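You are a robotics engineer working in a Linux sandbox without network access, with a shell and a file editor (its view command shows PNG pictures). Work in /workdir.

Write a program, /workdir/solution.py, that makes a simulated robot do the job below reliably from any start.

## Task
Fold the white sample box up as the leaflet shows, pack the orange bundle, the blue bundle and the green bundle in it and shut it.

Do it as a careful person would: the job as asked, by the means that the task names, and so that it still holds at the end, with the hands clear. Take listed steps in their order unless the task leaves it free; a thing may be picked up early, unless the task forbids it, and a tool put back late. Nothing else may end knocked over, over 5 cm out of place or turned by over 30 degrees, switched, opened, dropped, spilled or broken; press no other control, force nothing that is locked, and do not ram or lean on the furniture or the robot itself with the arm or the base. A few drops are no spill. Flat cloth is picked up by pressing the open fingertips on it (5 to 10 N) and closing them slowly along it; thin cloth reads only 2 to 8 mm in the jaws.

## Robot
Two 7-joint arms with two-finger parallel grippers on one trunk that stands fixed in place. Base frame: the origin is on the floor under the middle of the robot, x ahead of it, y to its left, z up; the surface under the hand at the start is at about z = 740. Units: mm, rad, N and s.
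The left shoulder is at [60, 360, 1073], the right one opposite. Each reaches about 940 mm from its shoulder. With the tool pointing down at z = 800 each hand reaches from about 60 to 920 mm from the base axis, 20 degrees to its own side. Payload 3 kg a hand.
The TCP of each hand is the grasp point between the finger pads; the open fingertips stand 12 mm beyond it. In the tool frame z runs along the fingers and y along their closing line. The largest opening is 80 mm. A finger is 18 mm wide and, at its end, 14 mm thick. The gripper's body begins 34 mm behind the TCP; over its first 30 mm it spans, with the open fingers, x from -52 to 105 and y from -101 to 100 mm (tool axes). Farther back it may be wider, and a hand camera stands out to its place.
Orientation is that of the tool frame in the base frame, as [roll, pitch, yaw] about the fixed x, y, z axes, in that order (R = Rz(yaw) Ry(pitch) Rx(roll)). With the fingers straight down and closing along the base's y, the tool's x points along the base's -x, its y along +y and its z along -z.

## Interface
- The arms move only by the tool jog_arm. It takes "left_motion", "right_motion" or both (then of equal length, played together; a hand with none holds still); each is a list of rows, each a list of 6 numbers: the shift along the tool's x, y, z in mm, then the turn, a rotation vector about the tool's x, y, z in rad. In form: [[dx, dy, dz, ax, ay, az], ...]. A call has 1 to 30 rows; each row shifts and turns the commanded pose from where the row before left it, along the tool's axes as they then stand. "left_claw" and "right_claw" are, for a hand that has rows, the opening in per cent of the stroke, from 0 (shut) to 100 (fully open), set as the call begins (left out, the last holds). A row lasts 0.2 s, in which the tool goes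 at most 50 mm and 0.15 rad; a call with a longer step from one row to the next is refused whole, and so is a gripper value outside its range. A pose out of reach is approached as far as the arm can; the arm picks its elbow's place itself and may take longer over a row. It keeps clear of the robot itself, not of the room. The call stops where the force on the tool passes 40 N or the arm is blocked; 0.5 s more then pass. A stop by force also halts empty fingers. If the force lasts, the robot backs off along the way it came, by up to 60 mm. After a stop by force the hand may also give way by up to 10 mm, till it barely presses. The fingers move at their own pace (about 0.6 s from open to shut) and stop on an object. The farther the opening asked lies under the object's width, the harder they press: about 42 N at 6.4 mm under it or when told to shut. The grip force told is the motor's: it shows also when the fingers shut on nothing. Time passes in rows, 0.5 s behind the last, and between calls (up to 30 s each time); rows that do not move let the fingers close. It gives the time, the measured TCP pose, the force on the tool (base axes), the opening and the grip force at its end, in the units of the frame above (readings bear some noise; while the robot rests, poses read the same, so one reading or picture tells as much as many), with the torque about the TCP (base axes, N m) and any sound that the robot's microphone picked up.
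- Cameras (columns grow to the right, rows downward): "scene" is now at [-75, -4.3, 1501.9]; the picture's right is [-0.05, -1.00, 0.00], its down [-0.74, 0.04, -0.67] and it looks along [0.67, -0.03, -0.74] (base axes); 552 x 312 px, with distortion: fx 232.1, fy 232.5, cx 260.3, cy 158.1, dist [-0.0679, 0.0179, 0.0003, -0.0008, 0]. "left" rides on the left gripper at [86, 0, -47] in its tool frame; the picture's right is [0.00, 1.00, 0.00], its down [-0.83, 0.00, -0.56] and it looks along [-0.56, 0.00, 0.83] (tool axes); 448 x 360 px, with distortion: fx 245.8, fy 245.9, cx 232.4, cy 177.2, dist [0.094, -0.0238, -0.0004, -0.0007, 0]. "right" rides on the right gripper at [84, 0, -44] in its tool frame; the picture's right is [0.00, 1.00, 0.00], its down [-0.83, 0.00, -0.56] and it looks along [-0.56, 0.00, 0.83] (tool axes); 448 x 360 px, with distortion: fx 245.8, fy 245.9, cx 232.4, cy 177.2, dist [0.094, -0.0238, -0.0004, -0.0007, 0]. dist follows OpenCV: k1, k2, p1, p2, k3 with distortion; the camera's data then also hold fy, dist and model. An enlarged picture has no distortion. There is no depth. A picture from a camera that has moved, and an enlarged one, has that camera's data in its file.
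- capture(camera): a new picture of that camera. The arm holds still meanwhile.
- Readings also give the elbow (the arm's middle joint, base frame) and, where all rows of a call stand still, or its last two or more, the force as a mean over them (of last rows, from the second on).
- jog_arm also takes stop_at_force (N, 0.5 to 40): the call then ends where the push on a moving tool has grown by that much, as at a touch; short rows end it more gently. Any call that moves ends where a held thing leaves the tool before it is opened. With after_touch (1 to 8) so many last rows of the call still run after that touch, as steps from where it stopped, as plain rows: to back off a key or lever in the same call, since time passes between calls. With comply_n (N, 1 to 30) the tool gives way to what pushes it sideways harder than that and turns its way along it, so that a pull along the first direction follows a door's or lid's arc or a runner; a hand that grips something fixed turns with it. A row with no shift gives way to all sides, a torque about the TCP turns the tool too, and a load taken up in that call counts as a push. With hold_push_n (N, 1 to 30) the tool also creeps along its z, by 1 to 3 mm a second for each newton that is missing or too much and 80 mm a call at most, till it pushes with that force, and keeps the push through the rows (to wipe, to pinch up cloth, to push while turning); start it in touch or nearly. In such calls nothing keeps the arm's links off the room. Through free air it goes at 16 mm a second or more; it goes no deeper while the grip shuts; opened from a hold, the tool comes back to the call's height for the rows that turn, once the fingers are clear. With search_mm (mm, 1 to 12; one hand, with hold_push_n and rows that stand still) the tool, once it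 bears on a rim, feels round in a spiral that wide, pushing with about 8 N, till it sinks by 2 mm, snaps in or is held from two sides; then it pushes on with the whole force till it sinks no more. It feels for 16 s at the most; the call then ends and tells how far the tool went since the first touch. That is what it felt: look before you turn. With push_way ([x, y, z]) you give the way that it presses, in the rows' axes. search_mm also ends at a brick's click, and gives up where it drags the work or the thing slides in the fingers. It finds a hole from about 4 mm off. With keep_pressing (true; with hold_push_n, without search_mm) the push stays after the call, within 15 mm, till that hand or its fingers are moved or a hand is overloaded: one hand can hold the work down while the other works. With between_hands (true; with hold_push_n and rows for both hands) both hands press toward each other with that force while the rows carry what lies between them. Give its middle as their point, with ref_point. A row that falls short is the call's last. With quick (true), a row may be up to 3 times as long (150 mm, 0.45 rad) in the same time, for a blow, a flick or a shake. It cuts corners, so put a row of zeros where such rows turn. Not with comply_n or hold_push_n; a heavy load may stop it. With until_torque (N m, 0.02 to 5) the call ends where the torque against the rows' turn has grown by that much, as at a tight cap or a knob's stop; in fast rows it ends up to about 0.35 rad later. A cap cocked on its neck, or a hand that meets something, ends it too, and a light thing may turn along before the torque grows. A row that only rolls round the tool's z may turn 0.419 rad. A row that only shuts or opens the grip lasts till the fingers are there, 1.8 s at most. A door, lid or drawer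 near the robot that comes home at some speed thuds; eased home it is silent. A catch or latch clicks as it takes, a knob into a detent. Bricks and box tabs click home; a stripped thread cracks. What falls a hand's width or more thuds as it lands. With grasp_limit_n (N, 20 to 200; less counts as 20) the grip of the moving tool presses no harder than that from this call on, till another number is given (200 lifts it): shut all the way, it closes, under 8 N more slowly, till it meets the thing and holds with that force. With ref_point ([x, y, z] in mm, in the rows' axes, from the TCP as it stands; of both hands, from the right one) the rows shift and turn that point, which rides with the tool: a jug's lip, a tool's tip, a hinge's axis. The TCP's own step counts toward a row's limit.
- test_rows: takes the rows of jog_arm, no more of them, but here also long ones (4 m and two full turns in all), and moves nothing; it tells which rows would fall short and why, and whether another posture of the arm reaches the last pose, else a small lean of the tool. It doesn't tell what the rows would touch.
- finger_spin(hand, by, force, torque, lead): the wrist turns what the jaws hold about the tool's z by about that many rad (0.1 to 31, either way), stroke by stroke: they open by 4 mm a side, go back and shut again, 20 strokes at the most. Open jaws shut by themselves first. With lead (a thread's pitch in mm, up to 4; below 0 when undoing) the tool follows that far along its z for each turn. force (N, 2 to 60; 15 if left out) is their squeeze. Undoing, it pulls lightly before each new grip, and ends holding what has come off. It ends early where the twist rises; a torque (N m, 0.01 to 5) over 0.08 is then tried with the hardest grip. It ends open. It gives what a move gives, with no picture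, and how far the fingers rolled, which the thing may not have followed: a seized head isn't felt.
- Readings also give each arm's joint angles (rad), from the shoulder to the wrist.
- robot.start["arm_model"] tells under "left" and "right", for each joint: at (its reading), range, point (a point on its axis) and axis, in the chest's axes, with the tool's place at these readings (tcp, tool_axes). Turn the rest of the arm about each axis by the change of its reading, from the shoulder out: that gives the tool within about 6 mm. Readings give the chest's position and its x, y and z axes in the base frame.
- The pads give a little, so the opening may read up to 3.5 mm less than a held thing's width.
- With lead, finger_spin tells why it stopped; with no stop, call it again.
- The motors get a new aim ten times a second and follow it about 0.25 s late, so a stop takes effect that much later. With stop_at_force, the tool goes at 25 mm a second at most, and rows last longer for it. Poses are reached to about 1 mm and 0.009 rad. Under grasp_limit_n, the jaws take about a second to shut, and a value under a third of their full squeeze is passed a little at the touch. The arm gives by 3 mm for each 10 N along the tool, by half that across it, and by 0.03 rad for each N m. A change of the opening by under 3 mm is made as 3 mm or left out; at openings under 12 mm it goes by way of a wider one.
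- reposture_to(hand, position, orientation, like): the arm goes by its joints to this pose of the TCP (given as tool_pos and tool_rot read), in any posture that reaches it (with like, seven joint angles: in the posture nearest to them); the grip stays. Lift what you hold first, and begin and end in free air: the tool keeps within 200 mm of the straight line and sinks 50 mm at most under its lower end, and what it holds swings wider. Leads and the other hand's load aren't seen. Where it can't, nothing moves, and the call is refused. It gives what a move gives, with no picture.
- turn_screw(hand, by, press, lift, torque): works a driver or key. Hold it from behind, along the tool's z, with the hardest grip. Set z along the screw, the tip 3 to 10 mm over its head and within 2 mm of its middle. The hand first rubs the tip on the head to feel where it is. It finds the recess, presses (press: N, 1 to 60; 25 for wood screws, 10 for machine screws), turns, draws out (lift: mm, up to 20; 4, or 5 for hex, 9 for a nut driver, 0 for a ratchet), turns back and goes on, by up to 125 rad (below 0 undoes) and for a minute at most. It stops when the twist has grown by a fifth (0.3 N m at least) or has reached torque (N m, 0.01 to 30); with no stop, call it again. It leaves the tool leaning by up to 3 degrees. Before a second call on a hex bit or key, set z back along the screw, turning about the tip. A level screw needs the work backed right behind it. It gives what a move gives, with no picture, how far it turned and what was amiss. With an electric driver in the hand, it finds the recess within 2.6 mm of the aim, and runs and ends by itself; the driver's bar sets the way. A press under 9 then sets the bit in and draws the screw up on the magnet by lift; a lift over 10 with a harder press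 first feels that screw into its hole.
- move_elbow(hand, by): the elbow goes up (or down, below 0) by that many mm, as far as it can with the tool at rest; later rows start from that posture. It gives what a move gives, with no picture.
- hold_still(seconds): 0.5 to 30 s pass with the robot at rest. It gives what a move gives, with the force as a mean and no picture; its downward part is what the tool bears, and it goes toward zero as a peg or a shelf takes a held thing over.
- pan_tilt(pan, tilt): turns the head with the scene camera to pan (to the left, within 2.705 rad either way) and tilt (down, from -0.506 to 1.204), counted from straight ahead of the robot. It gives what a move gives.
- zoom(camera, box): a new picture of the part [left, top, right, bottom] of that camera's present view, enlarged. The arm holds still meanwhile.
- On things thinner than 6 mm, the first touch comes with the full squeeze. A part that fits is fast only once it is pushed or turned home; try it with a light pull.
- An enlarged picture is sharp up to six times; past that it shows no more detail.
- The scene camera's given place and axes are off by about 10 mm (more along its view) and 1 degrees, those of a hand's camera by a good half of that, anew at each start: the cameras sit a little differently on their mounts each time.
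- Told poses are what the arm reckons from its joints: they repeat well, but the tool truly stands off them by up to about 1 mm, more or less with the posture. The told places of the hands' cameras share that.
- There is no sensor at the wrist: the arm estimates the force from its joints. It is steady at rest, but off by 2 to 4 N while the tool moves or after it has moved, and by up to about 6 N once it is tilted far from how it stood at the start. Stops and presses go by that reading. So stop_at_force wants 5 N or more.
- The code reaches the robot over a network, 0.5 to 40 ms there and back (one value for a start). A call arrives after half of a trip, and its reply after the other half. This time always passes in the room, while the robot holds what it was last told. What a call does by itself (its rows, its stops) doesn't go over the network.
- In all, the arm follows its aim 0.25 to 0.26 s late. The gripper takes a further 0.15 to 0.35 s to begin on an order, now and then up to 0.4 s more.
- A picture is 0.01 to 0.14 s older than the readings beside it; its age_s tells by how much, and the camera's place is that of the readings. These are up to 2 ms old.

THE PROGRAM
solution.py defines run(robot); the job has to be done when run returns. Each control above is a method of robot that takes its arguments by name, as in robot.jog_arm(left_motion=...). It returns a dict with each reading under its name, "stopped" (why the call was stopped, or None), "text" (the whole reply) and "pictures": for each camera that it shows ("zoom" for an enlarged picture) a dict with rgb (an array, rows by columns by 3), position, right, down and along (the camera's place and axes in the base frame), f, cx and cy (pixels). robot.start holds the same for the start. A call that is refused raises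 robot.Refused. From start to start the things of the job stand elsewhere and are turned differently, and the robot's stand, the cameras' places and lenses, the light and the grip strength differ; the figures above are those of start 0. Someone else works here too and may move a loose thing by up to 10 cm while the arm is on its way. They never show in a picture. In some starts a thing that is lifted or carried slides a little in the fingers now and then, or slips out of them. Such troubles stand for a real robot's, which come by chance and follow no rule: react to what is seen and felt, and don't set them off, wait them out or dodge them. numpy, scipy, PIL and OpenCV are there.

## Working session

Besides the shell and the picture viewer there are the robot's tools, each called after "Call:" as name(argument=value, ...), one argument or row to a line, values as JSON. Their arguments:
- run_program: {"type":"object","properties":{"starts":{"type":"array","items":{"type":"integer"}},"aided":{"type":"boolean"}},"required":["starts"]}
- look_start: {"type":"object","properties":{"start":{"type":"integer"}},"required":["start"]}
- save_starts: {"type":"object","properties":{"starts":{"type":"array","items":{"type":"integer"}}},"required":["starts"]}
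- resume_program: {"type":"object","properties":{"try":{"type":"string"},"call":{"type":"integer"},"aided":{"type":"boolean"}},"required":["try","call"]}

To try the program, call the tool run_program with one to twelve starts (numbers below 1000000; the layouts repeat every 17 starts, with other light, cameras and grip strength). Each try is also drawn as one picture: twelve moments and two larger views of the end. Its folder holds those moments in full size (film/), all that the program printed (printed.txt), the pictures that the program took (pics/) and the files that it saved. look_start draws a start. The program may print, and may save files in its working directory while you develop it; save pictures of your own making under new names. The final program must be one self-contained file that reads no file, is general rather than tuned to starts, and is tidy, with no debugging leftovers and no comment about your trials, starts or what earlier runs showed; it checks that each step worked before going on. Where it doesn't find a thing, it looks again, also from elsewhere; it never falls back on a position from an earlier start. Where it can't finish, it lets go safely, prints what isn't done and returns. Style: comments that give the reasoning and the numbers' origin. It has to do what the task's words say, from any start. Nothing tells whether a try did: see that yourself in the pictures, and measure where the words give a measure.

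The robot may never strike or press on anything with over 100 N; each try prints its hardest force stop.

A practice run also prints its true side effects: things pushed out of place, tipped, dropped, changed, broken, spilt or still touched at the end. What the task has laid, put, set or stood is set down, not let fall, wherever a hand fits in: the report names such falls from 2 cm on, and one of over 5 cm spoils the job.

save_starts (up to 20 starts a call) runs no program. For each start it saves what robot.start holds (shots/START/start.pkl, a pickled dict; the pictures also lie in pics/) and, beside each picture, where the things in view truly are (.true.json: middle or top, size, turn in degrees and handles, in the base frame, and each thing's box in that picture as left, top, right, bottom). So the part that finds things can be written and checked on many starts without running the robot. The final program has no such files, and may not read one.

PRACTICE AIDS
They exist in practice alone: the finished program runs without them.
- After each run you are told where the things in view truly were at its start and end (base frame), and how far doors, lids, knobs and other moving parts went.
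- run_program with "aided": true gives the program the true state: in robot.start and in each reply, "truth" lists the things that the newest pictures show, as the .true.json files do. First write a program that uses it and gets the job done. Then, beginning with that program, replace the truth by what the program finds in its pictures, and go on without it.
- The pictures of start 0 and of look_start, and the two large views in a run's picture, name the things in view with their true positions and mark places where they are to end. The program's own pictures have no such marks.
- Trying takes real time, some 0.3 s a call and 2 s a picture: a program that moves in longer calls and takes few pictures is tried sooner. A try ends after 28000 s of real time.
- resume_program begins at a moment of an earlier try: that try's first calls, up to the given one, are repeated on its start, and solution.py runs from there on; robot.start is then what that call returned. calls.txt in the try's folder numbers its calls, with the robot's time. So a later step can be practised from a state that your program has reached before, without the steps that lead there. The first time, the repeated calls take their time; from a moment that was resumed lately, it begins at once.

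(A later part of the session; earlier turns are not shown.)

```bash
cd /workdir && cat src/p3.py src/dev.py; cat sm.sh lg.sh rs.sh rs2.sh
```

```text
# ---------------------------------------------------------------- the arms

NAME = {1: "left", -1: "right"}
# Fingers straight down and closing along y, with the hand's camera toward the robot.
DOWN = np.diag([-1.0, 1, -1])
# The fingertips stand this far beyond the TCP; a finger is this thick at its end.
TIP, FINGER = 12, 13.5
# Where a hand waits: out of the scene camera's sight of the mat.  The joints (the same for
# both, as the arms are mirrored) put the elbow outward, since the forearms meet otherwise.
HOME, HOME_JOINTS = vec(500, 420, 1000), [-1.88, 0.88, 1.85, 2.44, -0.91, 1.22, -1.04]
# With the tool upright a hand gets 797 mm from the axis of its shoulder.
SHOULDER, REACH = vec(60, 360), 780


def across(hand, lean=0, tilt=0):
    """Tool axes with the jaws closing along x and the camera on the hand's own side.

    lean tips the hand back toward the robot, tilt out to its own side.
    """
    return turn(Y, -lean) @ turn(X, -hand * tilt) @ turn(Z, -90 * hand) @ DOWN


def on_finger(hand, ahead, up=0):
    """For a hand held across, the point ahead of the jaws' middle and up from the tips."""
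    return vec(0, hand * ahead, TIP - up)


def shifted(pose, by):
    return pose[0] + by, pose[1]


def reaches(hand, points):
    return np.linalg.norm(points[..., :2] - SHOULDER * [1, hand], axis=-1) < REACH


def shortfall(reply):
    """What a reply says of poses that were missed by more than the arm gives anyway."""
    text = " ".join(f"{key}: {reply[key]}" for key in reply if "out of reach" in key)
    misses = re.findall(r"short by ([\d.]+) mm and ([\d.]+) rad", text)
    return "" if misses and all(float(mm) < 3 and float(rad) < 0.1 for mm, rad in misses) else text


class Arms:
    """Moves the tools through poses, each a (position, axes) of the TCP in the base frame."""

    def __init__(self, robot):
        self.robot, self.reply, self.heard = robot, robot.start, ""
        self.aim = {hand: self.pose(hand) for hand in NAME}

    def call(self, control, **arguments):
        try:
            reply = getattr(self.robot, control)(**arguments)
        except self.robot.Refused as refusal:
            raise Trouble(f"{control} was refused: {refusal}") from refusal
        if "left_tool_pos" in reply:
            self.reply = reply
        self.heard += reply.get("heard") or ""
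        return reply

    def reading(self, hand, what):
        return np.array(self.reply[f"{NAME[hand]}_{what}"], float)

    def pose(self, hand):
        return self.reading(hand, "tool_pos"), Rotation.from_euler("xyz", self.reading(hand, "tool_rot")).as_matrix()

    def lag(self, hand):
        """How far the tool is from its aim; the arm gives, so this also tells of a contact."""
        return self.pose(hand)[0] - self.aim[hand][0]

    def take_aim(self, hand):
        """After a stop, the robot's aim is where the tool would be without its load: the arm
        gives 0.3 mm a newton along the tool and half that across it."""
        position, axes = self.pose(hand)
        self.aim[hand] = position - axes @ (vec(0.15, 0.15, 0.3) * (self.reading(hand, "wrist_force") @ axes)), axes

    def wait(self, seconds):
        self.call("hold_still", seconds=seconds)

    def move(self, paths, jaws=None, step=30, swing=8, still=0, carrying=False, **options):
        """Take each hand through its list of poses, by at most step mm and swing degrees a row.

        jaws gives openings in mm, still adds rows at rest.  Tells whether a touch that was
        asked for ended the move; any other stop or a pose not reached is trouble.
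        """
        rows = self.rows(paths, step, swing, still)
        claws = {f"{NAME[hand]}_claw": opening / 0.8 for hand, opening in (jaws or {}).items()}
        while rows:
            motions = {f"{NAME[hand]}_motion": [] for hand in paths}
            for row in rows[:30]:
                for hand, (position, axes) in row.items():
                    last_position, last_axes = self.aim[hand]
                    spin = Rotation.from_matrix(last_axes.T @ axes).as_rotvec()
                    motions[f"{NAME[hand]}_motion"].append(np.r_[(position - last_position) @ last_axes, spin].tolist())
                    self.aim[hand] = position, axes
            reply = self.call("jog_arm", **motions, **claws, **options)
            stop = reply["stopped"] or shortfall(reply)
            if not stop:
                rows, claws = rows[30:], {}
                continue
            for hand in paths:
                self.take_aim(hand)
            if "held thing" in stop and not carrying:
                # Card that only lay between the jaws has come clear of them; go on.
                rest = rows[min(int(re.search(r"row (\d+)", stop)[1]), len(rows) - 1):]
                rows, claws = self.rows({hand: [row[hand] for row in rest] for hand in paths}, step, swing, 0), {}
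            elif "stop_at_force" in options and "as much as was asked" in stop:
                return True
            else:
                raise Trouble(stop)
        return False

    def rows(self, paths, step, swing, still):
        """The poses between, one {hand: pose} a row; the hands pass their poses together."""
        rows, here = [], {hand: self.aim[hand] for hand in paths}
        for index in range(max(map(len, paths.values()))):
            goal = {hand: path[min(index, len(path) - 1)] for hand, path in paths.items()}
            shift = {hand: goal[hand][0] - here[hand][0] for hand in paths}
            spin = {hand: Rotation.from_matrix(here[hand][1].T @ goal[hand][1]).as_rotvec() for hand in paths}
            count = int(max(max(np.linalg.norm(shift[hand]) / step, np.degrees(np.linalg.norm(spin[hand])) / swing)
                            for hand in paths) - 1e-6) + 1
            rows += [{hand: (here[hand][0] + share * shift[hand],
                             here[hand][1] @ Rotation.from_rotvec(share * spin[hand]).as_matrix()) for hand in paths}
                     for share in np.arange(1, count + 1) / count]
            here = goal
        return rows + [here] * still

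    def fly(self, paths, jaws=None, **options):
        """A quick move through free air, put right if the robot's aim has drifted from ours."""
        self.move(paths, jaws, step=48, **options)
        adrift = [hand for hand in paths if np.linalg.norm(self.lag(hand)) > 2
                  or np.abs(self.pose(hand)[1] - self.aim[hand][1]).max() > 0.015]
        if adrift:
            self.aim.update({hand: self.pose(hand) for hand in adrift})
            self.move({hand: paths[hand][-1:] for hand in adrift}, **options)

    def grip(self, hand, opening, **options):
        """Work the jaws on the spot and give the opening that they come to."""
        try:
            self.move({hand: [self.aim[hand]]}, {hand: opening}, still=4, **options)
        except Trouble:
            # The jolt of the jaws meeting a thing can stop a call; a lasting load stops it again.
            self.move({hand: [self.aim[hand]]}, {hand: opening}, still=4, **options)
        return float(self.reading(hand, "opening"))

    def back_off(self, hand, by):
        """Leave a contact.  A press or a hold moves the robot's aim, so ours is taken anew."""
        self.aim[hand] = self.pose(hand)
        self.move({hand: [shifted(self.aim[hand], by)]}, still=1)
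        self.aim[hand] = self.pose(hand)

    def let_go(self):
        """From any state, free the fingers and draw them out the way they point."""
        for hand in NAME:
            self.aim[hand] = self.pose(hand)
            if self.aim[hand][0][2] < TABLE + 230:
                with contextlib.suppress(Trouble):
                    # Empty shut jaws stay shut, lest they push the card beside them.
                    if self.reading(hand, "opening") > 1:
                        self.grip(hand, min(80, self.reading(hand, "opening") + 16), grasp_limit_n=200)
                    self.back_off(hand, -70 * self.aim[hand][1][:, 2])
                    self.back_off(hand, 60 * Z)

    def home(self):
        goals = {hand: (HOME * [1, hand, 1], across(hand)) for hand in NAME}
        with contextlib.suppress(Trouble):
            self.fly({hand: [goal] for hand, goal in goals.items()})
        for hand, (position, axes) in goals.items():
            if np.abs(self.reading(hand, "joint angles") - HOME_JOINTS).max() > 0.2:
                self.call("reposture_to", hand=NAME[hand], position=position.tolist(), like=HOME_JOINTS,
                          orientation=Rotation.from_matrix(axes).as_euler("xyz").tolist())
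                self.aim[hand] = self.pose(hand)


# ---------------------------------------------------------------- room on the table

# A patch is (u from, u to, v from, v to).  A claim is a pose with patches in its frame.
BUNDLE_POINTS = np.array([(u, v, 0) for u in np.linspace(-111, 111, 13) for v in (-22, 22)])
GRIP_POINTS = np.array([(u, v, 0) for u in (-12, 12) for v in (-42, 42)])
BODY_POINTS = np.array([(u, v, 0) for u in (-25, 25) for v in (-101, 0, 101)])
BUNDLE_PATCH, GRIP_PATCH = (-111, 111, -22, 22), (-12, 12, -42, 42)
# The folded tray; the same with room for a finger's thick root between it and a bundle;
# and all that may stand up, with the ears at their widest.
TRAY_PATCH, TRAY_ROOM, RAISED_PATCH = (-63, 61, -128, 128), (-63, 61, -158, 158), (-120, 275, -160, 160)


def footprint(folds):
    """The patches that the box's panels cover."""
    return [(u.min(), u.max(), v.min(), v.max()) for u, v, _ in (corners(folds, name).T for name in PANELS)]


def finger_patch(side, u, edge):
    """What the shut fingers take up when they come down beside a flap's edge."""
    return (u - 11, u + 11, *sorted((side * edge, side * (edge + 6 + 2 * FINGER))))


def gap(points, claims):
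    """The least distance from each set of points (the last axis but one) to the claims."""
    least = np.inf
    for pose, patches in claims:
        local = (points[..., :2] - pose[:2]) @ turn(Z, pose[2])[:2, :2]
        for u0, u1, v0, v1 in patches:
            beyond = np.maximum(np.maximum(vec(u0, v0) - local, local - vec(u1, v1)), 0)
            least = np.minimum(least, np.hypot(beyond[..., 0], beyond[..., 1]).min(-1))
    return least


def slide_path(start, goal):
    """Box poses from start to goal, with the turn made about its middle, where it needs least room."""
    first = vec(*place(start, MIDDLE)[:2], start[2])
    last = vec(*place(goal, MIDDLE)[:2], start[2] + wrap(goal[2] - start[2]))
    stops = [first, last]
    if abs(last[2] - first[2]) > 45:
        # A long turn is made on the spot and further forward, which leaves the mat's back
        # corners to the bundles.
        stops[1:1] = [vec(last[0] - 45, last[1], yaw) for yaw in (first[2], last[2])]
    stages = np.concatenate([np.linspace(a, b, 4 + int(abs(b[2] - a[2]) / 8)) for a, b in zip(stops, stops[1:])])
    return [stage - turn(Z, stage[2]) @ MIDDLE for stage in stages]


# ---- development trace (not part of the final program)
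import sys, pickle, traceback
np.set_printoptions(precision=1,suppress=True,linewidth=200)
_lf=open('log.txt','w')
def LOG(*a): print(*a,file=_lf,flush=True)
def print(*a,_p=print,**k):
    _p(*a,**k)
    if 'file' not in k: LOG('PRINT',*a)
_SH={'right front ear':'RF','right back ear':'RB','left front ear':'LF','left back ear':'LB','right side':'RS','left side':'LS','front wall':'FW','wall top':'WT','inner wall':'IW','back wall':'BW','lid':'LID','lid flap':'TK','right lid wing':'RW','left lid wing':'LW'}
_pk=open('states.pkl','wb'); _LIM=np.array([[-2.862,2.862],[-1.728,1.728],[-2.862,2.862],[0.105,3.037],[-2.862,2.862],[-0.576,3.124],[-3.648,2.077]])
_T={}; _N=[0]; _J=[None]; _BASE=0
def _where():
    st=[f for f in traceback.extract_stack()[:-2] if f.name not in('go','fly','move','call','grip','back_off','wait','attempt','run','<lambda>','action','done','_w','_call','<listcomp>','<module>') and 'solution' in f.filename]
    return '%s:%d'%(st[-1].name,st[-1].lineno) if st else '?'
def _call(self,control,_o=Arms.call,**kw):
    r=_o(self,control,**kw); _N[0]+=1; ch=[]
    for t in r.get('truth') or []:
        n=t['name']
        if n=='white sample box': k,v='box',(*map(int,t['centre'][:2]),int(t['yaw']+90),t['tilt'])
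        elif n[17:] in _SH and 'now' in t: k,v=_SH[n[17:]],round(t['now'],1)
        elif n.endswith('bundle') and 'goal' not in n: k,v=n[:2],(*map(int,t['centre']),int(t['yaw']),t['tilt'])
        else: continue
        if k not in _T or (abs(_T[k]-v)>.45 if not isinstance(v,tuple) else _T[k]!=v): _T[k]=v; ch.append('%s=%s'%(k,str(v).replace(' ','')))
    if control in('capture','zoom'):
        j=_J[0]; pic=dict(list(r['pictures'].values())[0] if control=='capture' else r['pictures']['zoom']); pic['rgb']=np.array(pic['rgb'],np.uint8)
        if j is not None and r.get('truth'): pickle.dump(dict(call=_N[0],pic=pic,T=dict(_T),where=[f.name for f in traceback.extract_stack() if 'solution' in f.filename],folds=dict(j.folds),box=j.box,fix=j.fix,white=j.white,bundles=dict(j.bundles),cam=kw['camera']),_pk); _pk.flush()
        if not ch: return r
    s=''
    for h in NAME:
        if NAME[h]+'_motion' in kw: s+=' %s F%s d%s o%.1f'%(NAME[h][0],self.reading(h,'wrist_force').round().astype(int),self.lag(h),self.reading(h,'opening'))
        q=self.reading(h,'joint angles'); m=np.minimum(q-_LIM[:,0],_LIM[:,1]-q)
        if NAME[h]+'_motion' in kw and m.min()<.15: s+=' LIM%d:%.2f'%(m.argmin()+1,m.min())
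    LOG('#%d t%.0f %s%s'%(_N[0],self.reply['time_s'],_where(),s if control=='jog_arm' else ' '+control),*ch,*(['STOP',r['stopped'][:140]] if r.get('stopped') else []),*(['HEARD',r['heard']] if r.get('heard') else []),*['SHORT '+k[:5]+r[k] for k in r if 'out of reach' in k])
    return r
Arms.call=_call
def _trace(name,fmt):
    o=globals()[name]
    def _w(*a,**k):
        r=o(*a,**k); LOG('  SEE',_where(),name,fmt(r,a)); return r
    globals()[name]=_w
_trace('calibrate',lambda r,a:'%s %.2f'%(r[0],r[2]))
_trace('find_mat',lambda r,a:r)
_trace('find_bundle',lambda r,a:'%s %s %.2f'%(a[1],*r))
_K={('ear',-1,-1):'RF',('ear',-1,1):'RB',('ear',1,-1):'LF',('ear',1,1):'LB',('side',-1):'RS',('side',1):'LS','front wall':'FW','back wall':'BW','lid':'LID','tuck':'TK',('wing',-1):'RW',('wing',1):'LW'}
_trace('fit_folds',lambda r,a:'%s %.2f'%(' '.join('%s %s(%s)'%(_K[g[0]],float(r[0][g[0]]),_T.get(_K[g[0]])) for g,_ in a[3:]),r[1]))
def _rf(self,*a,_o=Eyes.refind_box):
    r=_o(self,*a); t=_T.get('box'); e=wrap(r[0]-vec(*t[:3])-[.5,.5*np.sign(t[1]),0]) if t else r[0]
    LOG('  SEE',sys._getframe(1).f_code.co_name,'box %s %.2f'%r,'err',e,'BAD' if t and np.abs(e).max()>2.2 else 'ok'); return r
Eyes.refind_box=_rf
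def _init(self,robot,_o=Eyes.__init__): _o(self,robot); _J[0]=self
Eyes.__init__=_init
def _mark(name):
    o=getattr(Job,name)
    def _w(self,*a,**k):
        LOG('STAGE',name,'call',_N[0],'STATE',repr({k:(v.round(2).tolist() if isinstance(v,np.ndarray) else {q:np.round(w,5).tolist() for q,w in v.items()} if isinstance(v,dict) else float(v) if isinstance(v,np.floating) else v) for k,v in vars(self).items() if k not in('arms','scene')}))
        return o(self,*a,**k)
    setattr(Job,name,_w)
for _n in('fold_sides','fold_ears','fold_front','fold_lid_flaps','pack','shut'): _mark(_n)
def resume(robot,state,call):
    j=Job(robot); _N[0]=call
    for k,v in state.items(): setattr(j,k,np.array(v) if k in('box','mat','white') else {q:np.array(w) if k!='folds' else w for q,w in v.items()} if isinstance(v,dict) else v)
    j.scene=j.picture('scene'); return j
# sh sm.sh run-prefix : what is out of the ordinary in each try
for d in /workdir/runs/$1*; do echo "== ${d##*/} $(grep '^#' $d/log.txt | tail -1 | cut -d' ' -f1,2)"
grep "PRINT\|STOP\|BAD\|SHORT\|calibrate\b.* 0\.[0-7]\|fit_folds.* \(0\.[0-3].\|-0...\)$" $d/log.txt | grep -v "roll_front.*\(held thing\|SHORT\)\|packed and shut" | sed 's/  */ /g; s/; the commanded pose.*//; s/(the readings.*//' | cut -c1-${2:-190} | head -${3:-14}; done
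# sh lg.sh run [from-pattern] [width] : compact log
d=$(ls -d /workdir/runs/$1 /workdir/runs/$1_* 2>/dev/null | tail -1)
sed -n "/${2:-.}/,\$p" $d/log.txt | grep -v "SEE.*find_bundle.* \(0\.[6-9]\|1\.\).*\|SEE.* box .* ok$\| home:[0-9]* .*o[0-9.]*$" | sed 's/STATE.*//; s/  */ /g' | cut -c1-${3:-170}
# sh rs.sh run stage [more stages..] : build a resume program, print the call number
d=$(ls -d /workdir/runs/$1 /workdir/runs/$1_* 2>/dev/null | tail -1); shift
l=$(grep "^STAGE $1 " $d/log.txt | tail -1); n=$(echo "$l" | cut -d' ' -f4)
cat > x.py <<F
def run(robot):
    j=resume(robot,${l#*STATE },$n)
    try:
        for n in "$*".split(): getattr(j,n)()
    except Trouble as t: print('STOPPED',t); j.arms.let_go()
F
sh mk.sh x.py; echo $d $n
# sh rs2.sh run stage call file : resume program with the state of that stage, body from file (uses j)
d=$(ls -d /workdir/runs/$1 /workdir/runs/$1_* 2>/dev/null | tail -1)
l=$(grep "^STAGE $2 " $d/log.txt | tail -1)
{ echo "def run(robot):"; echo "    j=self=resume(robot,${l#*STATE },$3)"; echo "    try:"; sed 's/^/        /' $4; echo "    except Trouble as t: print('STOPPED',t); j.arms.let_go()"; } > x.py
sh mk.sh x.py
```

Call:
run_program(
  starts=[9,10,11,7],
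  aided=true,
)

```text
start 9: the program ran to its end; ended at 640 s after 404 calls; force stops 0; side effects: none; picture: runs/054_start9/film.png
truly, at the start (base frame, mm): white sample box middle [592.0, -16.0, 741.0], turned -81.0 degrees; orange bundle middle [609.0, 222.0, 748.0], turned 6.0 degrees; white sample box inside top [594.0, -15.0, 743.0], turned -81.0 degrees; blue bundle middle [688.0, -257.0, 748.0], turned 8.0 degrees; green bundle middle [676.0, 309.0, 748.0], turned -3.0 degrees; wire staple middle [600.0, -355.0, 757.0], turned -90.0 degrees; wire staple middle [645.0, -355.0, 757.0], turned -90.0 degrees; white sample box right side middle [615.0, -167.0, 741.0], turned to 0.0 degrees (shut 90.0, open 0.0); white sample box right front ear middle [529.0, -180.0, 741.0], turned to -0.0 degrees (shut 90.0, open 0.0); wire staple middle [690.0, -355.0, 757.0], turned -90.0 degrees; white sample box right back ear middle [702.0, -154.0, 741.0], turned to 0.0 degrees (shut 90.0, open 0.0); white sample box left side middle [569.0, 136.0, 741.0], turned to 0.0 degrees (shut 90.0, open 0.0); white sample box left front ear middle [482.0, 122.0, 741.0], turned to -0.0 degrees (shut 90.0, open 0.0); white sample box left back ear middle [655.0, 149.0, 741.0], turned to 0.0 degrees (shut 90.0, open 0.0); white sample box right lid wing middle [786.0, -129.0, 741.0], turned to 0.0 degrees (shut 90.0, open 0.0); white sample box front wall middle [505.0, -29.0, 741.0], turned to -0.0 degrees (shut 90.0, open 0.0)
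truly, at the end (base frame, mm): white sample box middle [526.0, -12.0, 741.0], turned -89.0 degrees; orange bundle middle [530.0, -12.0, 751.0], turned -89.0 degrees; white sample box inside top [528.0, -12.0, 743.0], turned -89.0 degrees; blue bundle middle [529.0, -11.0, 767.0], turned 91.0 degrees; wire staple middle [600.0, -355.0, 757.0], turned -90.0 degrees; scrap tray middle [540.0, 510.0, 752.0], turned -90.0 degrees; wire staple middle [645.0, -355.0, 757.0], turned -90.0 degrees; notched rail middle [570.0, -555.0, 753.0], turned -90.0 degrees; wire staple middle [690.0, -355.0, 757.0], turned -90.0 degrees; clamp bar middle [720.0, 465.0, 744.0], turned 0.0 degrees; white sample box right side middle [528.0, -138.0, 768.0], turned to 90.6 degrees (shut 90.0, open 0.0); white sample box right lid wing middle [532.0, -131.0, 776.0], turned to 97.5 degrees (shut 90.0, open 0.0); white sample box left side middle [524.0, 115.0, 768.0], turned to 90.5 degrees (shut 90.0, open 0.0); white sample box left lid wing middle [528.0, 109.0, 776.0], turned to 94.6 degrees (shut 90.0, open 0.0); white sample box right front ear middle [469.0, -110.0, 768.0], turned to 89.6 degrees (shut 90.0, open 0.0); long squeegee middle [713.0, 640.0, 768.0], turned -90.0 degrees
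truly, parts that move: white sample box right side turns from 90 (shut) to 0 (open) degrees: 0 at the start, 0 to 153.8 on the way, 90.6 at the end; white sample box right front ear turns from 90 (shut) to 0 (open) degrees: -0 at the start, -55.4 to 146.5 on the way, 89.6 at the end; white sample box right back ear turns from 90 (shut) to 0 (open) degrees: 0 at the start, -55.4 to 148.2 on the way, 89.5 at the end; white sample box left side turns from 90 (shut) to 0 (open) degrees: 0 at the start, 0 to 154.8 on the way, 90.5 at the end; white sample box left front ear turns from 90 (shut) to 0 (open) degrees: -0 at the start, -58.8 to 146.7 on the way, 89.6 at the end; white sample box left back ear turns from 90 (shut) to 0 (open) degrees: 0 at the start, -58.7 to 149.2 on the way, 89.5 at the end; white sample box right lid wing turns from 90 (shut) to 0 (open) degrees: 0 at the start, 0 to 164.8 on the way, 97.5 at the end; white sample box front wall turns from 90 (shut) to 0 (open) degrees: -0 at the start, -0.1 to 90.8 on the way, 89.5 at the end
While trying to pack the blue bundle: stopped in row 6 (right hand): the held thing left the tool; the commanded pose is now the measured one
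The box is folded, packed and shut.

start 10: the program ran to its end; ended at 676 s after 416 calls; force stops 0; side effects: none; picture: runs/054_start10/film.png
truly, at the start (base frame, mm): white sample box middle [591.0, 33.0, 741.0], turned -94.0 degrees; orange bundle middle [690.0, 269.0, 748.0], turned 0.0 degrees; white sample box inside top [592.0, 33.0, 743.0], turned -94.0 degrees; blue bundle middle [639.0, -231.0, 748.0], turned 1.0 degrees; green bundle middle [686.0, 350.0, 748.0], turned 8.0 degrees; white sample box right back ear middle [668.0, -125.0, 741.0], turned to 0.0 degrees (shut 90.0, open 0.0); white sample box right side middle [581.0, -120.0, 741.0], turned to 0.0 degrees (shut 90.0, open 0.0); white sample box right lid wing middle [756.0, -119.0, 741.0], turned to 0.0 degrees (shut 90.0, open 0.0); wire staple middle [645.0, -305.0, 757.0], turned -90.0 degrees; wire staple middle [690.0, -305.0, 757.0], turned -90.0 degrees; wire staple middle [600.0, -305.0, 757.0], turned -90.0 degrees; white sample box right front ear middle [494.0, -114.0, 741.0], turned to -0.0 degrees (shut 90.0, open 0.0); white sample box left front ear middle [513.0, 191.0, 741.0], turned to -0.0 degrees (shut 90.0, open 0.0); white sample box back wall middle [679.0, 28.0, 741.0], turned to -0.0 degrees (shut 90.0, open 0.0); white sample box left side middle [600.0, 186.0, 741.0], turned to 0.0 degrees (shut 90.0, open 0.0); white sample box lid middle [761.0, 22.0, 741.0], turned to -0.0 degrees (shut 90.0, open 0.0)
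truly, at the end (base frame, mm): white sample box middle [522.0, 23.0, 741.0], turned -91.0 degrees; orange bundle middle [526.0, 24.0, 751.0], turned -92.0 degrees; white sample box inside top [524.0, 23.0, 743.0], turned -91.0 degrees; blue bundle middle [530.0, 24.0, 767.0], turned 88.0 degrees; green bundle middle [527.0, 24.0, 783.0], turned -91.0 degrees; notched rail middle [570.0, -505.0, 753.0], turned -90.0 degrees; wire staple middle [600.0, -305.0, 757.0], turned -90.0 degrees; scrap tray middle [540.0, 560.0, 752.0], turned -90.0 degrees; black thumb nut middle [650.0, 458.0, 747.0], turned -90.0 degrees; wire staple middle [645.0, -305.0, 757.0], turned -90.0 degrees; wire staple middle [690.0, -305.0, 757.0], turned -90.0 degrees; black thumb nut middle [720.0, 458.0, 747.0], turned -90.0 degrees; white sample box left lid wing middle [607.0, 141.0, 842.0], turned to 96.9 degrees (shut 90.0, open 0.0); clamp bar middle [720.0, 515.0, 744.0], turned 0.0 degrees; white sample box left side middle [525.0, 149.0, 768.0], turned to 90.0 degrees (shut 90.0, open 0.0); white sample box right lid wing middle [602.0, -99.0, 842.0], turned to 96.2 degrees (shut 90.0, open 0.0)
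truly, parts that move: white sample box right back ear turns from 90 (shut) to 0 (open) degrees: 0 at the start, -53 to 148.6 on the way, 87.2 at the end; white sample box right side turns from 90 (shut) to 0 (open) degrees: 0 at the start, 0 to 153.1 on the way, 90.1 at the end; white sample box right lid wing turns from 90 (shut) to 0 (open) degrees: 0 at the start, 0 to 162 on the way, 96.2 at the end; white sample box right front ear turns from 90 (shut) to 0 (open) degrees: -0 at the start, -53.1 to 148.1 on the way, 89.6 at the end; white sample box left front ear turns from 90 (shut) to 0 (open) degrees: -0 at the start, -62.2 to 147.9 on the way, 89.6 at the end; white sample box back wall turns from 90 (shut) to 0 (open) degrees: -0 at the start, -0.3 to 90.5 on the way, 48.2 at the end; white sample box left side turns from 90 (shut) to 0 (open) degrees: 0 at the start, 0 to 155.9 on the way, 90 at the end; white sample box lid turns from 90 (shut) to 0 (open) degrees: -0 at the start, -0 to 72.3 on the way, 37.8 at the end
While trying to shut the lid: the box has been moved
While trying to shut the lid: the box has been moved
Stopped: could not shut the lid. Not done: shut the lid.

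start 11: the program ran to its end; ended at 688 s after 422 calls; force stops 1, the hardest at 40 N; side effects: none; picture: runs/054_start11/film.png
truly, at the start (base frame, mm): white sample box middle [585.0, -101.0, 741.0], turned -97.0 degrees; orange bundle middle [681.0, 113.0, 748.0], turned 3.0 degrees; white sample box inside top [587.0, -101.0, 743.0], turned -97.0 degrees; blue bundle middle [565.0, -353.0, 748.0], turned 10.0 degrees; green bundle middle [667.0, 214.0, 748.0], turned -2.0 degrees; black thumb nut middle [600.0, 308.0, 747.0], turned -90.0 degrees; white sample box right side middle [567.0, -253.0, 741.0], turned to 0.0 degrees (shut 90.0, open 0.0); black thumb nut middle [670.0, 308.0, 747.0], turned -90.0 degrees; white sample box right front ear middle [480.0, -242.0, 741.0], turned to -0.0 degrees (shut 90.0, open 0.0); wire staple middle [550.0, -455.0, 757.0], turned -90.0 degrees; wire staple middle [595.0, -455.0, 757.0], turned -90.0 degrees; white sample box left side middle [604.0, 51.0, 741.0], turned to 0.0 degrees (shut 90.0, open 0.0); white sample box left front ear middle [517.0, 62.0, 741.0], turned to -0.0 degrees (shut 90.0, open 0.0); white sample box right back ear middle [653.0, -263.0, 741.0], turned to 0.0 degrees (shut 90.0, open 0.0); wire staple middle [640.0, -455.0, 757.0], turned -90.0 degrees; black thumb nut middle [740.0, 308.0, 747.0], turned -90.0 degrees
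truly, at the end (base frame, mm): white sample box middle [536.0, -40.0, 741.0], turned -90.0 degrees; orange bundle middle [537.0, -41.0, 751.0], turned -90.0 degrees; white sample box inside top [538.0, -40.0, 743.0], turned -90.0 degrees; blue bundle middle [538.0, -40.0, 767.0], turned 90.0 degrees; green bundle middle [538.0, -40.0, 783.0], turned -90.0 degrees; wire staple middle [550.0, -455.0, 757.0], turned -90.0 degrees; scrap tray middle [490.0, 410.0, 752.0], turned -90.0 degrees; wire staple middle [595.0, -455.0, 757.0], turned -90.0 degrees; wire staple middle [640.0, -455.0, 757.0], turned -90.0 degrees; black thumb nut middle [600.0, 308.0, 747.0], turned -90.0 degrees; clamp bar middle [670.0, 365.0, 744.0], turned 0.0 degrees; long squeegee middle [663.0, 540.0, 768.0], turned -90.0 degrees; black thumb nut middle [670.0, 308.0, 747.0], turned -90.0 degrees; notched rail middle [520.0, -655.0, 753.0], turned -90.0 degrees; white sample box right lid wing middle [540.0, -160.0, 776.0], turned to 96.5 degrees (shut 90.0, open 0.0); white sample box right side middle [536.0, -167.0, 768.0], turned to 90.4 degrees (shut 90.0, open 0.0)
truly, parts that move: white sample box right side turns from 90 (shut) to 0 (open) degrees: 0 at the start, 0 to 155.4 on the way, 90.4 at the end; white sample box right front ear turns from 90 (shut) to 0 (open) degrees: -0 at the start, -60.7 to 146.8 on the way, 89.6 at the end; white sample box left side turns from 90 (shut) to 0 (open) degrees: 0 at the start, 0 to 154.5 on the way, 90.6 at the end; white sample box left front ear turns from 90 (shut) to 0 (open) degrees: -0 at the start, -57.6 to 145.8 on the way, 89.6 at the end; white sample box right back ear turns from 90 (shut) to 0 (open) degrees: 0 at the start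, -60.6 to 148.7 on the way, 89.5 at the end; white sample box left lid wing turns from 90 (shut) to 0 (open) degrees: 0 at the start, 0 to 160.2 on the way, 95.2 at the end; white sample box left back ear turns from 90 (shut) to 0 (open) degrees: 0 at the start, -57.5 to 149.4 on the way, 89.5 at the end; white sample box lid turns from 90 (shut) to 0 (open) degrees: -0 at the start, -0 to 91.4 on the way, 91.4 at the end
While trying to lock the front wall: stopped in row 3 (right hand): the force on the tool passed its limit at 40 N (the readings are from after the stop); the commanded pose is now the measured one
The box is folded, packed and shut.

start 7: the program ran to its end; ended at 435 s after 255 calls; force stops 0; side effects: none; picture: runs/054_start7/film.png
truly, at the start (base frame, mm): white sample box middle [555.0, -131.0, 741.0], turned -82.0 degrees; orange bundle middle [649.0, 108.0, 748.0], turned -4.0 degrees; white sample box inside top [556.0, -131.0, 743.0], turned -82.0 degrees; blue bundle middle [706.0, -346.0, 748.0], turned -6.0 degrees; green bundle middle [559.0, 197.0, 748.0], turned -5.0 degrees; black thumb nut middle [600.0, 308.0, 747.0], turned -90.0 degrees; black thumb nut middle [670.0, 308.0, 747.0], turned -90.0 degrees; white sample box right side middle [577.0, -282.0, 741.0], turned to 0.0 degrees (shut 90.0, open 0.0); white sample box right back ear middle [663.0, -270.0, 741.0], turned to 0.0 degrees (shut 90.0, open 0.0); clamp bar middle [670.0, 365.0, 744.0], turned 0.0 degrees; wire staple middle [595.0, -455.0, 757.0], turned -90.0 degrees; wire staple middle [640.0, -455.0, 757.0], turned -90.0 degrees; wire staple middle [550.0, -455.0, 757.0], turned -90.0 degrees; white sample box left back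 ear middle [619.0, 33.0, 741.0], turned to 0.0 degrees (shut 90.0, open 0.0); black thumb nut middle [740.0, 308.0, 747.0], turned -90.0 degrees; white sample box right front ear middle [490.0, -295.0, 741.0], turned to -0.0 degrees (shut 90.0, open 0.0)
truly, at the end (base frame, mm): white sample box middle [528.0, -105.0, 742.0], turned -90.0 degrees; orange bundle middle [593.0, 136.0, 748.0], turned -3.0 degrees; white sample box inside top [530.0, -105.0, 743.0], turned -90.0 degrees; blue bundle middle [706.0, -346.0, 748.0], turned -6.0 degrees; green bundle middle [559.0, 202.0, 748.0], turned -3.0 degrees; wire staple middle [550.0, -455.0, 757.0], turned -90.0 degrees; scrap tray middle [490.0, 410.0, 752.0], turned -90.0 degrees; wire staple middle [595.0, -455.0, 757.0], turned -90.0 degrees; wire staple middle [640.0, -455.0, 757.0], turned -90.0 degrees; black thumb nut middle [600.0, 308.0, 747.0], turned -90.0 degrees; white sample box right side middle [529.0, -236.0, 768.0], turned to 80.6 degrees (shut 90.0, open 0.0); clamp bar middle [670.0, 365.0, 744.0], turned 0.0 degrees; white sample box right front ear middle [468.0, -207.0, 772.0], turned to 84.1 degrees (shut 90.0, open 0.0); long squeegee middle [663.0, 540.0, 768.0], turned -90.0 degrees; black thumb nut middle [670.0, 308.0, 747.0], turned -90.0 degrees; white sample box right back ear middle [589.0, -206.0, 772.0], turned to 86.6 degrees (shut 90.0, open 0.0)
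truly, parts that move: white sample box right side turns from 90 (shut) to 0 (open) degrees: 0 at the start, 0 to 156.7 on the way, 80.6 at the end; white sample box right back ear turns from 90 (shut) to 0 (open) degrees: 0 at the start, -64.7 to 148.5 on the way, 86.6 at the end; white sample box left back ear turns from 90 (shut) to 0 (open) degrees: 0 at the start, -61.7 to 148.1 on the way, 86.2 at the end; white sample box right front ear turns from 90 (shut) to 0 (open) degrees: -0 at the start, -64.7 to 147.3 on the way, 84.1 at the end; white sample box left lid wing turns from 90 (shut) to 0 (open) degrees: 0 at the start, 0 to 0.1 on the way, 0.1 at the end; white sample box lid turns from 90 (shut) to 0 (open) degrees: -0 at the start, -0 to 0.1 on the way, 0 at the end; white sample box lid flap turns from 90 (shut) to 0 (open) degrees: -0 at the start, -0 to -0 on the way, 0 at the end; white sample box back wall turns from 90 (shut) to 0 (open) degrees: -0 at the start, -0.1 to -0 on the way, -0 at the end
While making room: the orange bundle came down on something
While making room: the orange bundle came down on something
While making room: the orange bundle came down on something
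While making room: the fingers met something on the way down to the orange bundle
While making room: the fingers met something on the way down to the orange bundle
While making room: the orange bundle came down on something
Stopped: could not get the bundles out of the way. Not done: fold the ears in; fold and lock the front wall; fold the lid's wings and tuck; pack the bundles; shut the lid.
```

```bash
cd /workdir && sh sm.sh 054 200 30
```

```text
== 054_start10 #416 t676
 SEE measure:850 fit_folds LS 92.0(91.7) LB -30.0(-33.3) 0.37
 SEE shut:1488 fit_folds LID 77.0(38.0) 0.13
 SEE confirm_box box [531.8 24.6 -2.5] 0.22 err [ 9.3 -0.9 -0.5] BAD
PRINT While trying to shut the lid: the box has been moved
 SEE shut:1488 fit_folds LID 77.0(38.0) 0.13
 SEE confirm_box box [532.3 23.5 -2. ] 0.22 err [ 9.8 -1. 0. ] BAD
PRINT While trying to shut the lid: the box has been moved
 SEE shut:1488 fit_folds LID 77.0(38.0) 0.15
PRINT Stopped: could not shut the lid. Not done: shut the lid.
== 054_start11 #420 t688
 SEE confirm_box box [ 583.6 -100.5 -7.1] 0.66 err [-2.9 1. -0.1] BAD
 SEE look_at_box box [527.1 -97.8 -0.2] 0.96 err [-2.4 1.7 -0.2] BAD
 SEE look_at_box box [527.1 -98.1 -0.2] 0.95 err [-2.4 1.4 -0.2] BAD
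 SEE confirm_box box [526.9 -97.9 -0.2] 0.57 err [-2.6 1.6 -0.2] BAD
 SEE look_at_box box [527.7 -98.6 -0.2] 0.91 err [-2.8 0.9 -0.2] BAD
 SEE confirm_box box [527.7 -98.1 -0.4] 0.81 err [-2.8 0.4 -0.4] BAD
 SEE look_at_box box [528.1 -98.3 -0.1] 0.90 err [-2.4 0.2 -0.1] BAD
 SEE look_at_box box [528.7 -98. -0.3] 0.98 err [-2.8 1.5 -0.3] BAD
 SEE confirm_box box [528.7 -98.1 -0.3] 0.77 err [-2.8 1.4 -0.3] BAD
 SEE look_at_box box [528.9 -98.5 -0.1] 0.92 err [-2.6 1. -0.1] BAD
 SEE confirm_box box [528.6 -98.3 -0.1] 0.75 err [-2.9 1.2 -0.1] BAD
 SEE look_at_box box [ 525.8 -118.6 -0.2] 0.95 err [-2.7 0.9 -0.2] BAD
 SEE confirm_box box [ 525.6 -118.6 -0.1] 0.63 err [-2.9 0.9 -0.1] BAD
#203 t341 roll_front:1251 l F[-4 1 4] d[ 4.6 -0.9 5. ] o24.0 box=(530,-119,0,1) BW=0.6 IW=80.5 WT=83.0 STOP stopped in row 3 (right hand): the force on the tool passed its limit at 40 N 
PRINT While trying to lock the front wall: stopped in row 3 (right hand): the force on the tool passed its limit at 40 N 
 SEE confirm_box box [ 536.2 -117.7 -0.2] 0.90 err [-2.3 0.8 -0.2] BAD
 SEE look_at_box box [ 537.1 -117.1 -0.5] 0.90 err [-2.4 1.4 -0.5] BAD
 SEE look_at_box box [ 537.1 -117.1 -0.4] 0.92 err [-2.4 1.4 -0.4] BAD
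 SEE confirm_box box [ 537.7 -117.5 -0.4] 0.89 err [-2.8 1. -0.4] BAD
 SEE look_at_box box [ 538.3 -118.1 -0.2] 0.90 err [-2.2 1.4 -0.2] BAD
 SEE look_at_box box [ 538.2 -117.9 -0.1] 0.88 err [-2.3 1.6 -0.1] BAD
 SEE confirm_box box [ 538.8 -118.2 -0.2] 0.78 err [-2.7 1.3 -0.2] BAD
 SEE look_at_box box [ 537.2 -116.5 -1.2] 0.87 err [-2.3 2. -0.2] BAD
 SEE confirm_box box [ 537.1 -116.7 -1.4] 0.61 err [-2.4 1.8 -0.4] BAD
 SEE confirm_box box [ 537.2 -116.6 -1.2] 0.64 err [-2.3 1.9 -0.2] BAD
 SEE confirm_box box [ 537.2 -116.9 -1.3] 0.59 err [-2.3 1.6 -0.3] BAD
== 054_start7 #255 t435
#173 t294 descend:999 l F[-1 -1 2] d[ 1.3 -1.1 42.6] o43.8 or=(516,-268,797,0,0) RS=82.2 STOP stopped in row 2 (left hand): the force on the tool changed by as much as was asked
PRINT While making room: the orange bundle came down on something
#192 t327 descend:999 l F[-1 -2 2] d[-0.8 0.8 42.9] o43.8 or=(514,-266,798,0,0) STOP stopped in row 2 (left hand): the force on the tool changed by as much as was asked
PRINT While making room: the orange bundle came down on something
#209 t357 descend:999 l F[ 0 -1 2] d[ 0.7 -0.2 42.4] o43.8 or=(515,-267,798,0,0) RS=81.3 STOP stopped in row 2 (left hand): the force on the tool changed by as much as was asked
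PRINT While making room: the orange bundle came down on something
#223 t383 descend:999 l F[-1 -1 4] d[ 0.7 -0.4 11.7] o50.8 or=(594,136,748,-4,0) STOP stopped in row 1 (left hand): the force on the tool changed by as much as was asked
PRINT While making room: the fingers met something on the way down to the orange bundle
#233 t396 descend:999 l F[ 0 -2 1] d[ 0.8 -0.6 11.8] o50.8 STOP stopped in row 1 (left hand): the force on the tool changed by as much as was asked
PRINT While making room: the fingers met something on the way down to the orange bundle
#246 t417 descend:999 l F[ 1 -2 1] d[-0.1 -0. 42.6] o43.8 or=(516,-267,797,0,0) RS=80.6 STOP stopped in row 2 (left hand): the force on the tool changed by as much as was asked
PRINT While making room: the orange bundle came down on something
PRINT Stopped: could not get the bundles out of the way. Not done: fold the ears in; fold and lock the front wall; fold the lid's wings and tuck; pack the bundles; shut the lid.
== 054_start9 #402 t640
#321 t511 move_bundle:1031 r F[0 1 0] d[ 108.7 -170.8 0.7] o2.0 bl=(661,-215,748,18,0) STOP stopped in row 6 (right hand): the held thing left the tool
PRINT While trying to pack the blue bundle: stopped in row 6 (right hand): the held thing left the tool
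```

```bash
cd /workdir && sh lg.sh 054_start7 "STAGE fold_ears" 170 | sed -n '/#15[0-9] /,$p' | head -90
```

```text
#150 t267 slide:1086 l F[-2 -1 1] d[ 0.7 -0.1 0.2] o35.7
#152 t268 slide:1088 l F[ 0 0 -1] d[0.6 0.2 0.1] o35.7
#153 t270 slide:1089 l F[ 0 -1 0] d[ 0.3 -0. 0. ] o2.8 box=(529,-105,1,0) LS=89.8
#154 t271 slide:1090 l F[-1 -1 0] d[0.3 0.1 0. ] o2.8
#155 t273 slide:1092 l F[ 0 -1 0] d[ 0.3 -0. 0. ] o23.8
#156 t275 slide:1093 l F[-2 0 1] d[ 0.3 0. -0.3] o23.8
#169 t286 move_bundle:1025 l F[-2 -1 2] d[-0.3 -0.3 0.5] o50.8
#170 t287 descend:999 l F[1 0 2] d[-0.4 -0. 0. ] o50.8
#171 t290 move_bundle:1028 l F[0 0 2] d[-0.4 0.1 0. ] o43.8
#172 t292 move_bundle:1031 l F[ 0 0 -1] d[2. 0.1 0.6] o43.8 or=(517,-267,820,0,0)
#173 t294 descend:999 l F[-1 -1 2] d[ 1.3 -1.1 42.6] o43.8 or=(516,-268,797,0,0) RS=82.2 STOP stopped in row 2 (left hand): the force on the tool changed by as much as wa
#174 t298 move_bundle:1039 l F[-1 -2 0] d[-1.8 0.5 -0.7] o43.8 box=(529,-105,0,0) or=(648,108,819,-4,0)
#175 t301 descend:999 l F[-1 -1 2] d[-1.8 1.3 -0.1] o43.8 or=(648,109,748,-4,0)
#176 t303 move_bundle:1043 l F[-1 -1 3] d[-1.8 1.3 -0.2] o53.5
#177 t305 move_bundle:1044 l F[0 0 0] d[-0.2 -0.6 0.2] o53.5
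PRINT While making room: the orange bundle came down on something
#178 t307 let_go:635 l F[0 0 0] d[0.1 0. 0. ] o69.6
#179 t308 let_go:636 l F[0 0 0] d[-0. 0.6 -0.7] o69.6
#180 t309 let_go:637 l F[0 0 0] d[ 0.3 -0.5 0. ] o69.6
#187 t317 move_bundle:1025 l F[0 0 0] d[-0.5 0.8 -2. ] o50.8
#188 t318 move_bundle:1025 l F[-2 0 0] d[-0.7 0.1 -0.5] o50.8
#189 t320 descend:999 l F[-1 0 1] d[ 0. 0.1 -0.3] o50.8
#190 t322 move_bundle:1028 l F[-1 0 1] d[ 0.1 0.2 -0.3] o43.8 or=(648,110,748,-4,0)
#191 t325 move_bundle:1031 l F[-1 1 -1] d[-1.4 0.7 -0.1] o43.8 or=(514,-266,820,0,0)
#192 t327 descend:999 l F[-1 -2 2] d[-0.8 0.8 42.9] o43.8 or=(514,-266,798,0,0) STOP stopped in row 2 (left hand): the force on the tool changed by as much as was asked; 
#193 t330 move_bundle:1039 l F[-1 -1 -1] d[-2.1 -0.3 0. ] o43.8 or=(646,109,820,-3,0)
#194 t334 descend:999 l F[-1 0 1] d[-1.5 -0.3 0.8] o43.8 or=(646,109,749,-3,0)
#195 t335 move_bundle:1043 l F[-1 0 2] d[-1.6 -0.3 0.7] o53.5 or=(646,109,748,-3,0)
#196 t337 move_bundle:1044 l F[ 0 -2 -1] d[-0.4 0.6 0.2] o53.5
PRINT While making room: the orange bundle came down on something
#197 t339 let_go:635 l F[ 0 -2 -1] d[ 0. 0. -0.1] o69.6
#198 t340 let_go:636 l F[-1 -2 0] d[ 0. -1.3 -0.2] o69.6
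#199 t341 let_go:637 l F[ 0 -1 0] d[-0.3 1. -0.2] o69.6
#205 t348 move_bundle:1025 l F[-1 -2 2] d[ 1. -0. -0.3] o50.8
#206 t350 descend:999 l F[ 0 -1 2] d[ 0.8 -0.1 -0.4] o50.8
#207 t352 move_bundle:1028 l F[0 0 2] d[ 0.9 -0.1 -0.3] o43.8 or=(647,109,748,-3,0)
#208 t355 move_bundle:1031 l F[-1 0 0] d[ 1.2 0.8 -1.5] o43.8 or=(515,-266,818,0,0)
#209 t357 descend:999 l F[ 0 -1 2] d[ 0.7 -0.2 42.4] o43.8 or=(515,-267,798,0,0) RS=81.3 STOP stopped in row 2 (left hand): the force on the tool changed by as much as wa
#210 t362 move_bundle:1039 l F[-1 0 0] d[-0.5 -0.8 -2. ] o43.8 or=(645,109,818,-3,0)
#211 t365 descend:999 l F[-1 0 4] d[-0.2 -0.4 0.1] o43.8 or=(646,109,748,-3,0)
#212 t367 move_bundle:1043 l F[-1 -2 0] d[ 0.2 -0.1 -2.2] o53.5 or=(646,112,748,-3,0)
#213 t368 move_bundle:1044 l F[-1 -1 -1] d[-0.7 -0.5 -0.2] o53.5
PRINT While making room: the orange bundle came down on something
#214 t371 let_go:635 l F[-1 0 -1] d[ 0. -0.1 1. ] o69.6
#215 t372 let_go:636 l F[-1 0 0] d[-0.1 0.1 -0.2] o69.6 RS=81.8
#216 t373 let_go:637 l F[-1 0 0] d[0.3 0.2 0. ] o69.6
#222 t381 move_bundle:1025 l F[ 0 -1 2] d[-0.1 0. 0. ] o50.8 or=(594,137,748,-4,0)
#223 t383 descend:999 l F[-1 -1 4] d[ 0.7 -0.4 11.7] o50.8 or=(594,136,748,-4,0) STOP stopped in row 1 (left hand): the force on the tool changed by as much as was asked;
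PRINT While making room: the fingers met something on the way down to the orange bundle
#224 t385 let_go:635 l F[-1 -1 2] d[-0.1 0.7 0.2] o66.5
#225 t386 let_go:636 l F[ 0 0 -1] d[-0.7 0.4 -1. ] o66.5
#226 t387 let_go:637 l F[-1 0 -1] d[-0.2 0.1 0.6] o66.5
#232 t395 move_bundle:1025 l F[-2 0 0] d[ 0.5 -0.5 0.4] o50.8
#233 t396 descend:999 l F[ 0 -2 1] d[ 0.8 -0.6 11.8] o50.8 STOP stopped in row 1 (left hand): the force on the tool changed by as much as was asked; the commanded pose no
PRINT While making room: the fingers met something on the way down to the orange bundle
#234 t398 let_go:635 l F[ 0 -2 0] d[0. 0. 0.] o66.5 gr=(559,200,748,-3,0)
#235 t400 let_go:636 l F[-1 -2 0] d[-0.7 1.4 -0.4] o66.5
#236 t401 let_go:637 l F[ 0 -1 -1] d[ 0.1 -0.1 0.2] o66.5
#242 t408 move_bundle:1025 l F[ 0 -1 0] d[-0.5 -0.9 0.1] o50.8
#243 t410 descend:999 l F[ 0 -1 2] d[-0.7 -0.4 0.2] o50.8
#244 t412 move_bundle:1028 l F[ 0 -1 2] d[-0.7 -0.3 0.2] o43.8
#245 t415 move_bundle:1031 l F[-2 -1 -1] d[-0.5 0.4 0.8] o43.8 or=(515,-267,820,0,0)
#246 t417 descend:999 l F[ 1 -2 1] d[-0.1 -0. 42.6] o43.8 or=(516,-267,797,0,0) RS=80.6 STOP stopped in row 2 (left hand): the force on the tool changed by as much as was
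#247 t420 move_bundle:1039 l F[-1 -2 -1] d[-2.3 -0.5 -0.7] o43.8 box=(528,-105,0,0) or=(593,136,819,-3,1)
#248 t424 descend:999 l F[-1 0 3] d[-1.6 -0.5 0.2] o43.8 or=(593,136,748,-3,0)
#249 t426 move_bundle:1043 l F[-2 0 1] d[-1.7 -0.4 -0.8] o53.5 gr=(559,202,748,-3,0)
#250 t427 move_bundle:1044 l F[-1 -1 0] d[ 0.6 -0.3 0.1] o53.5
PRINT While making room: the orange bundle came down on something
#251 t429 let_go:635 l F[-1 -1 0] d[ 0. 0. -0.1] o69.6
#252 t431 let_go:636 l F[-1 0 -1] d[-0.8 0.1 -0.3] o69.6
#253 t432 let_go:637 l F[-1 -1 0] d[ 0.7 -0.3 0.1] o69.6
PRINT Stopped: could not get the bundles out of the way. Not done: fold the ears in; fold and lock the front wall; fold the lid's wings and tuck; pack the bundles; shut t
```

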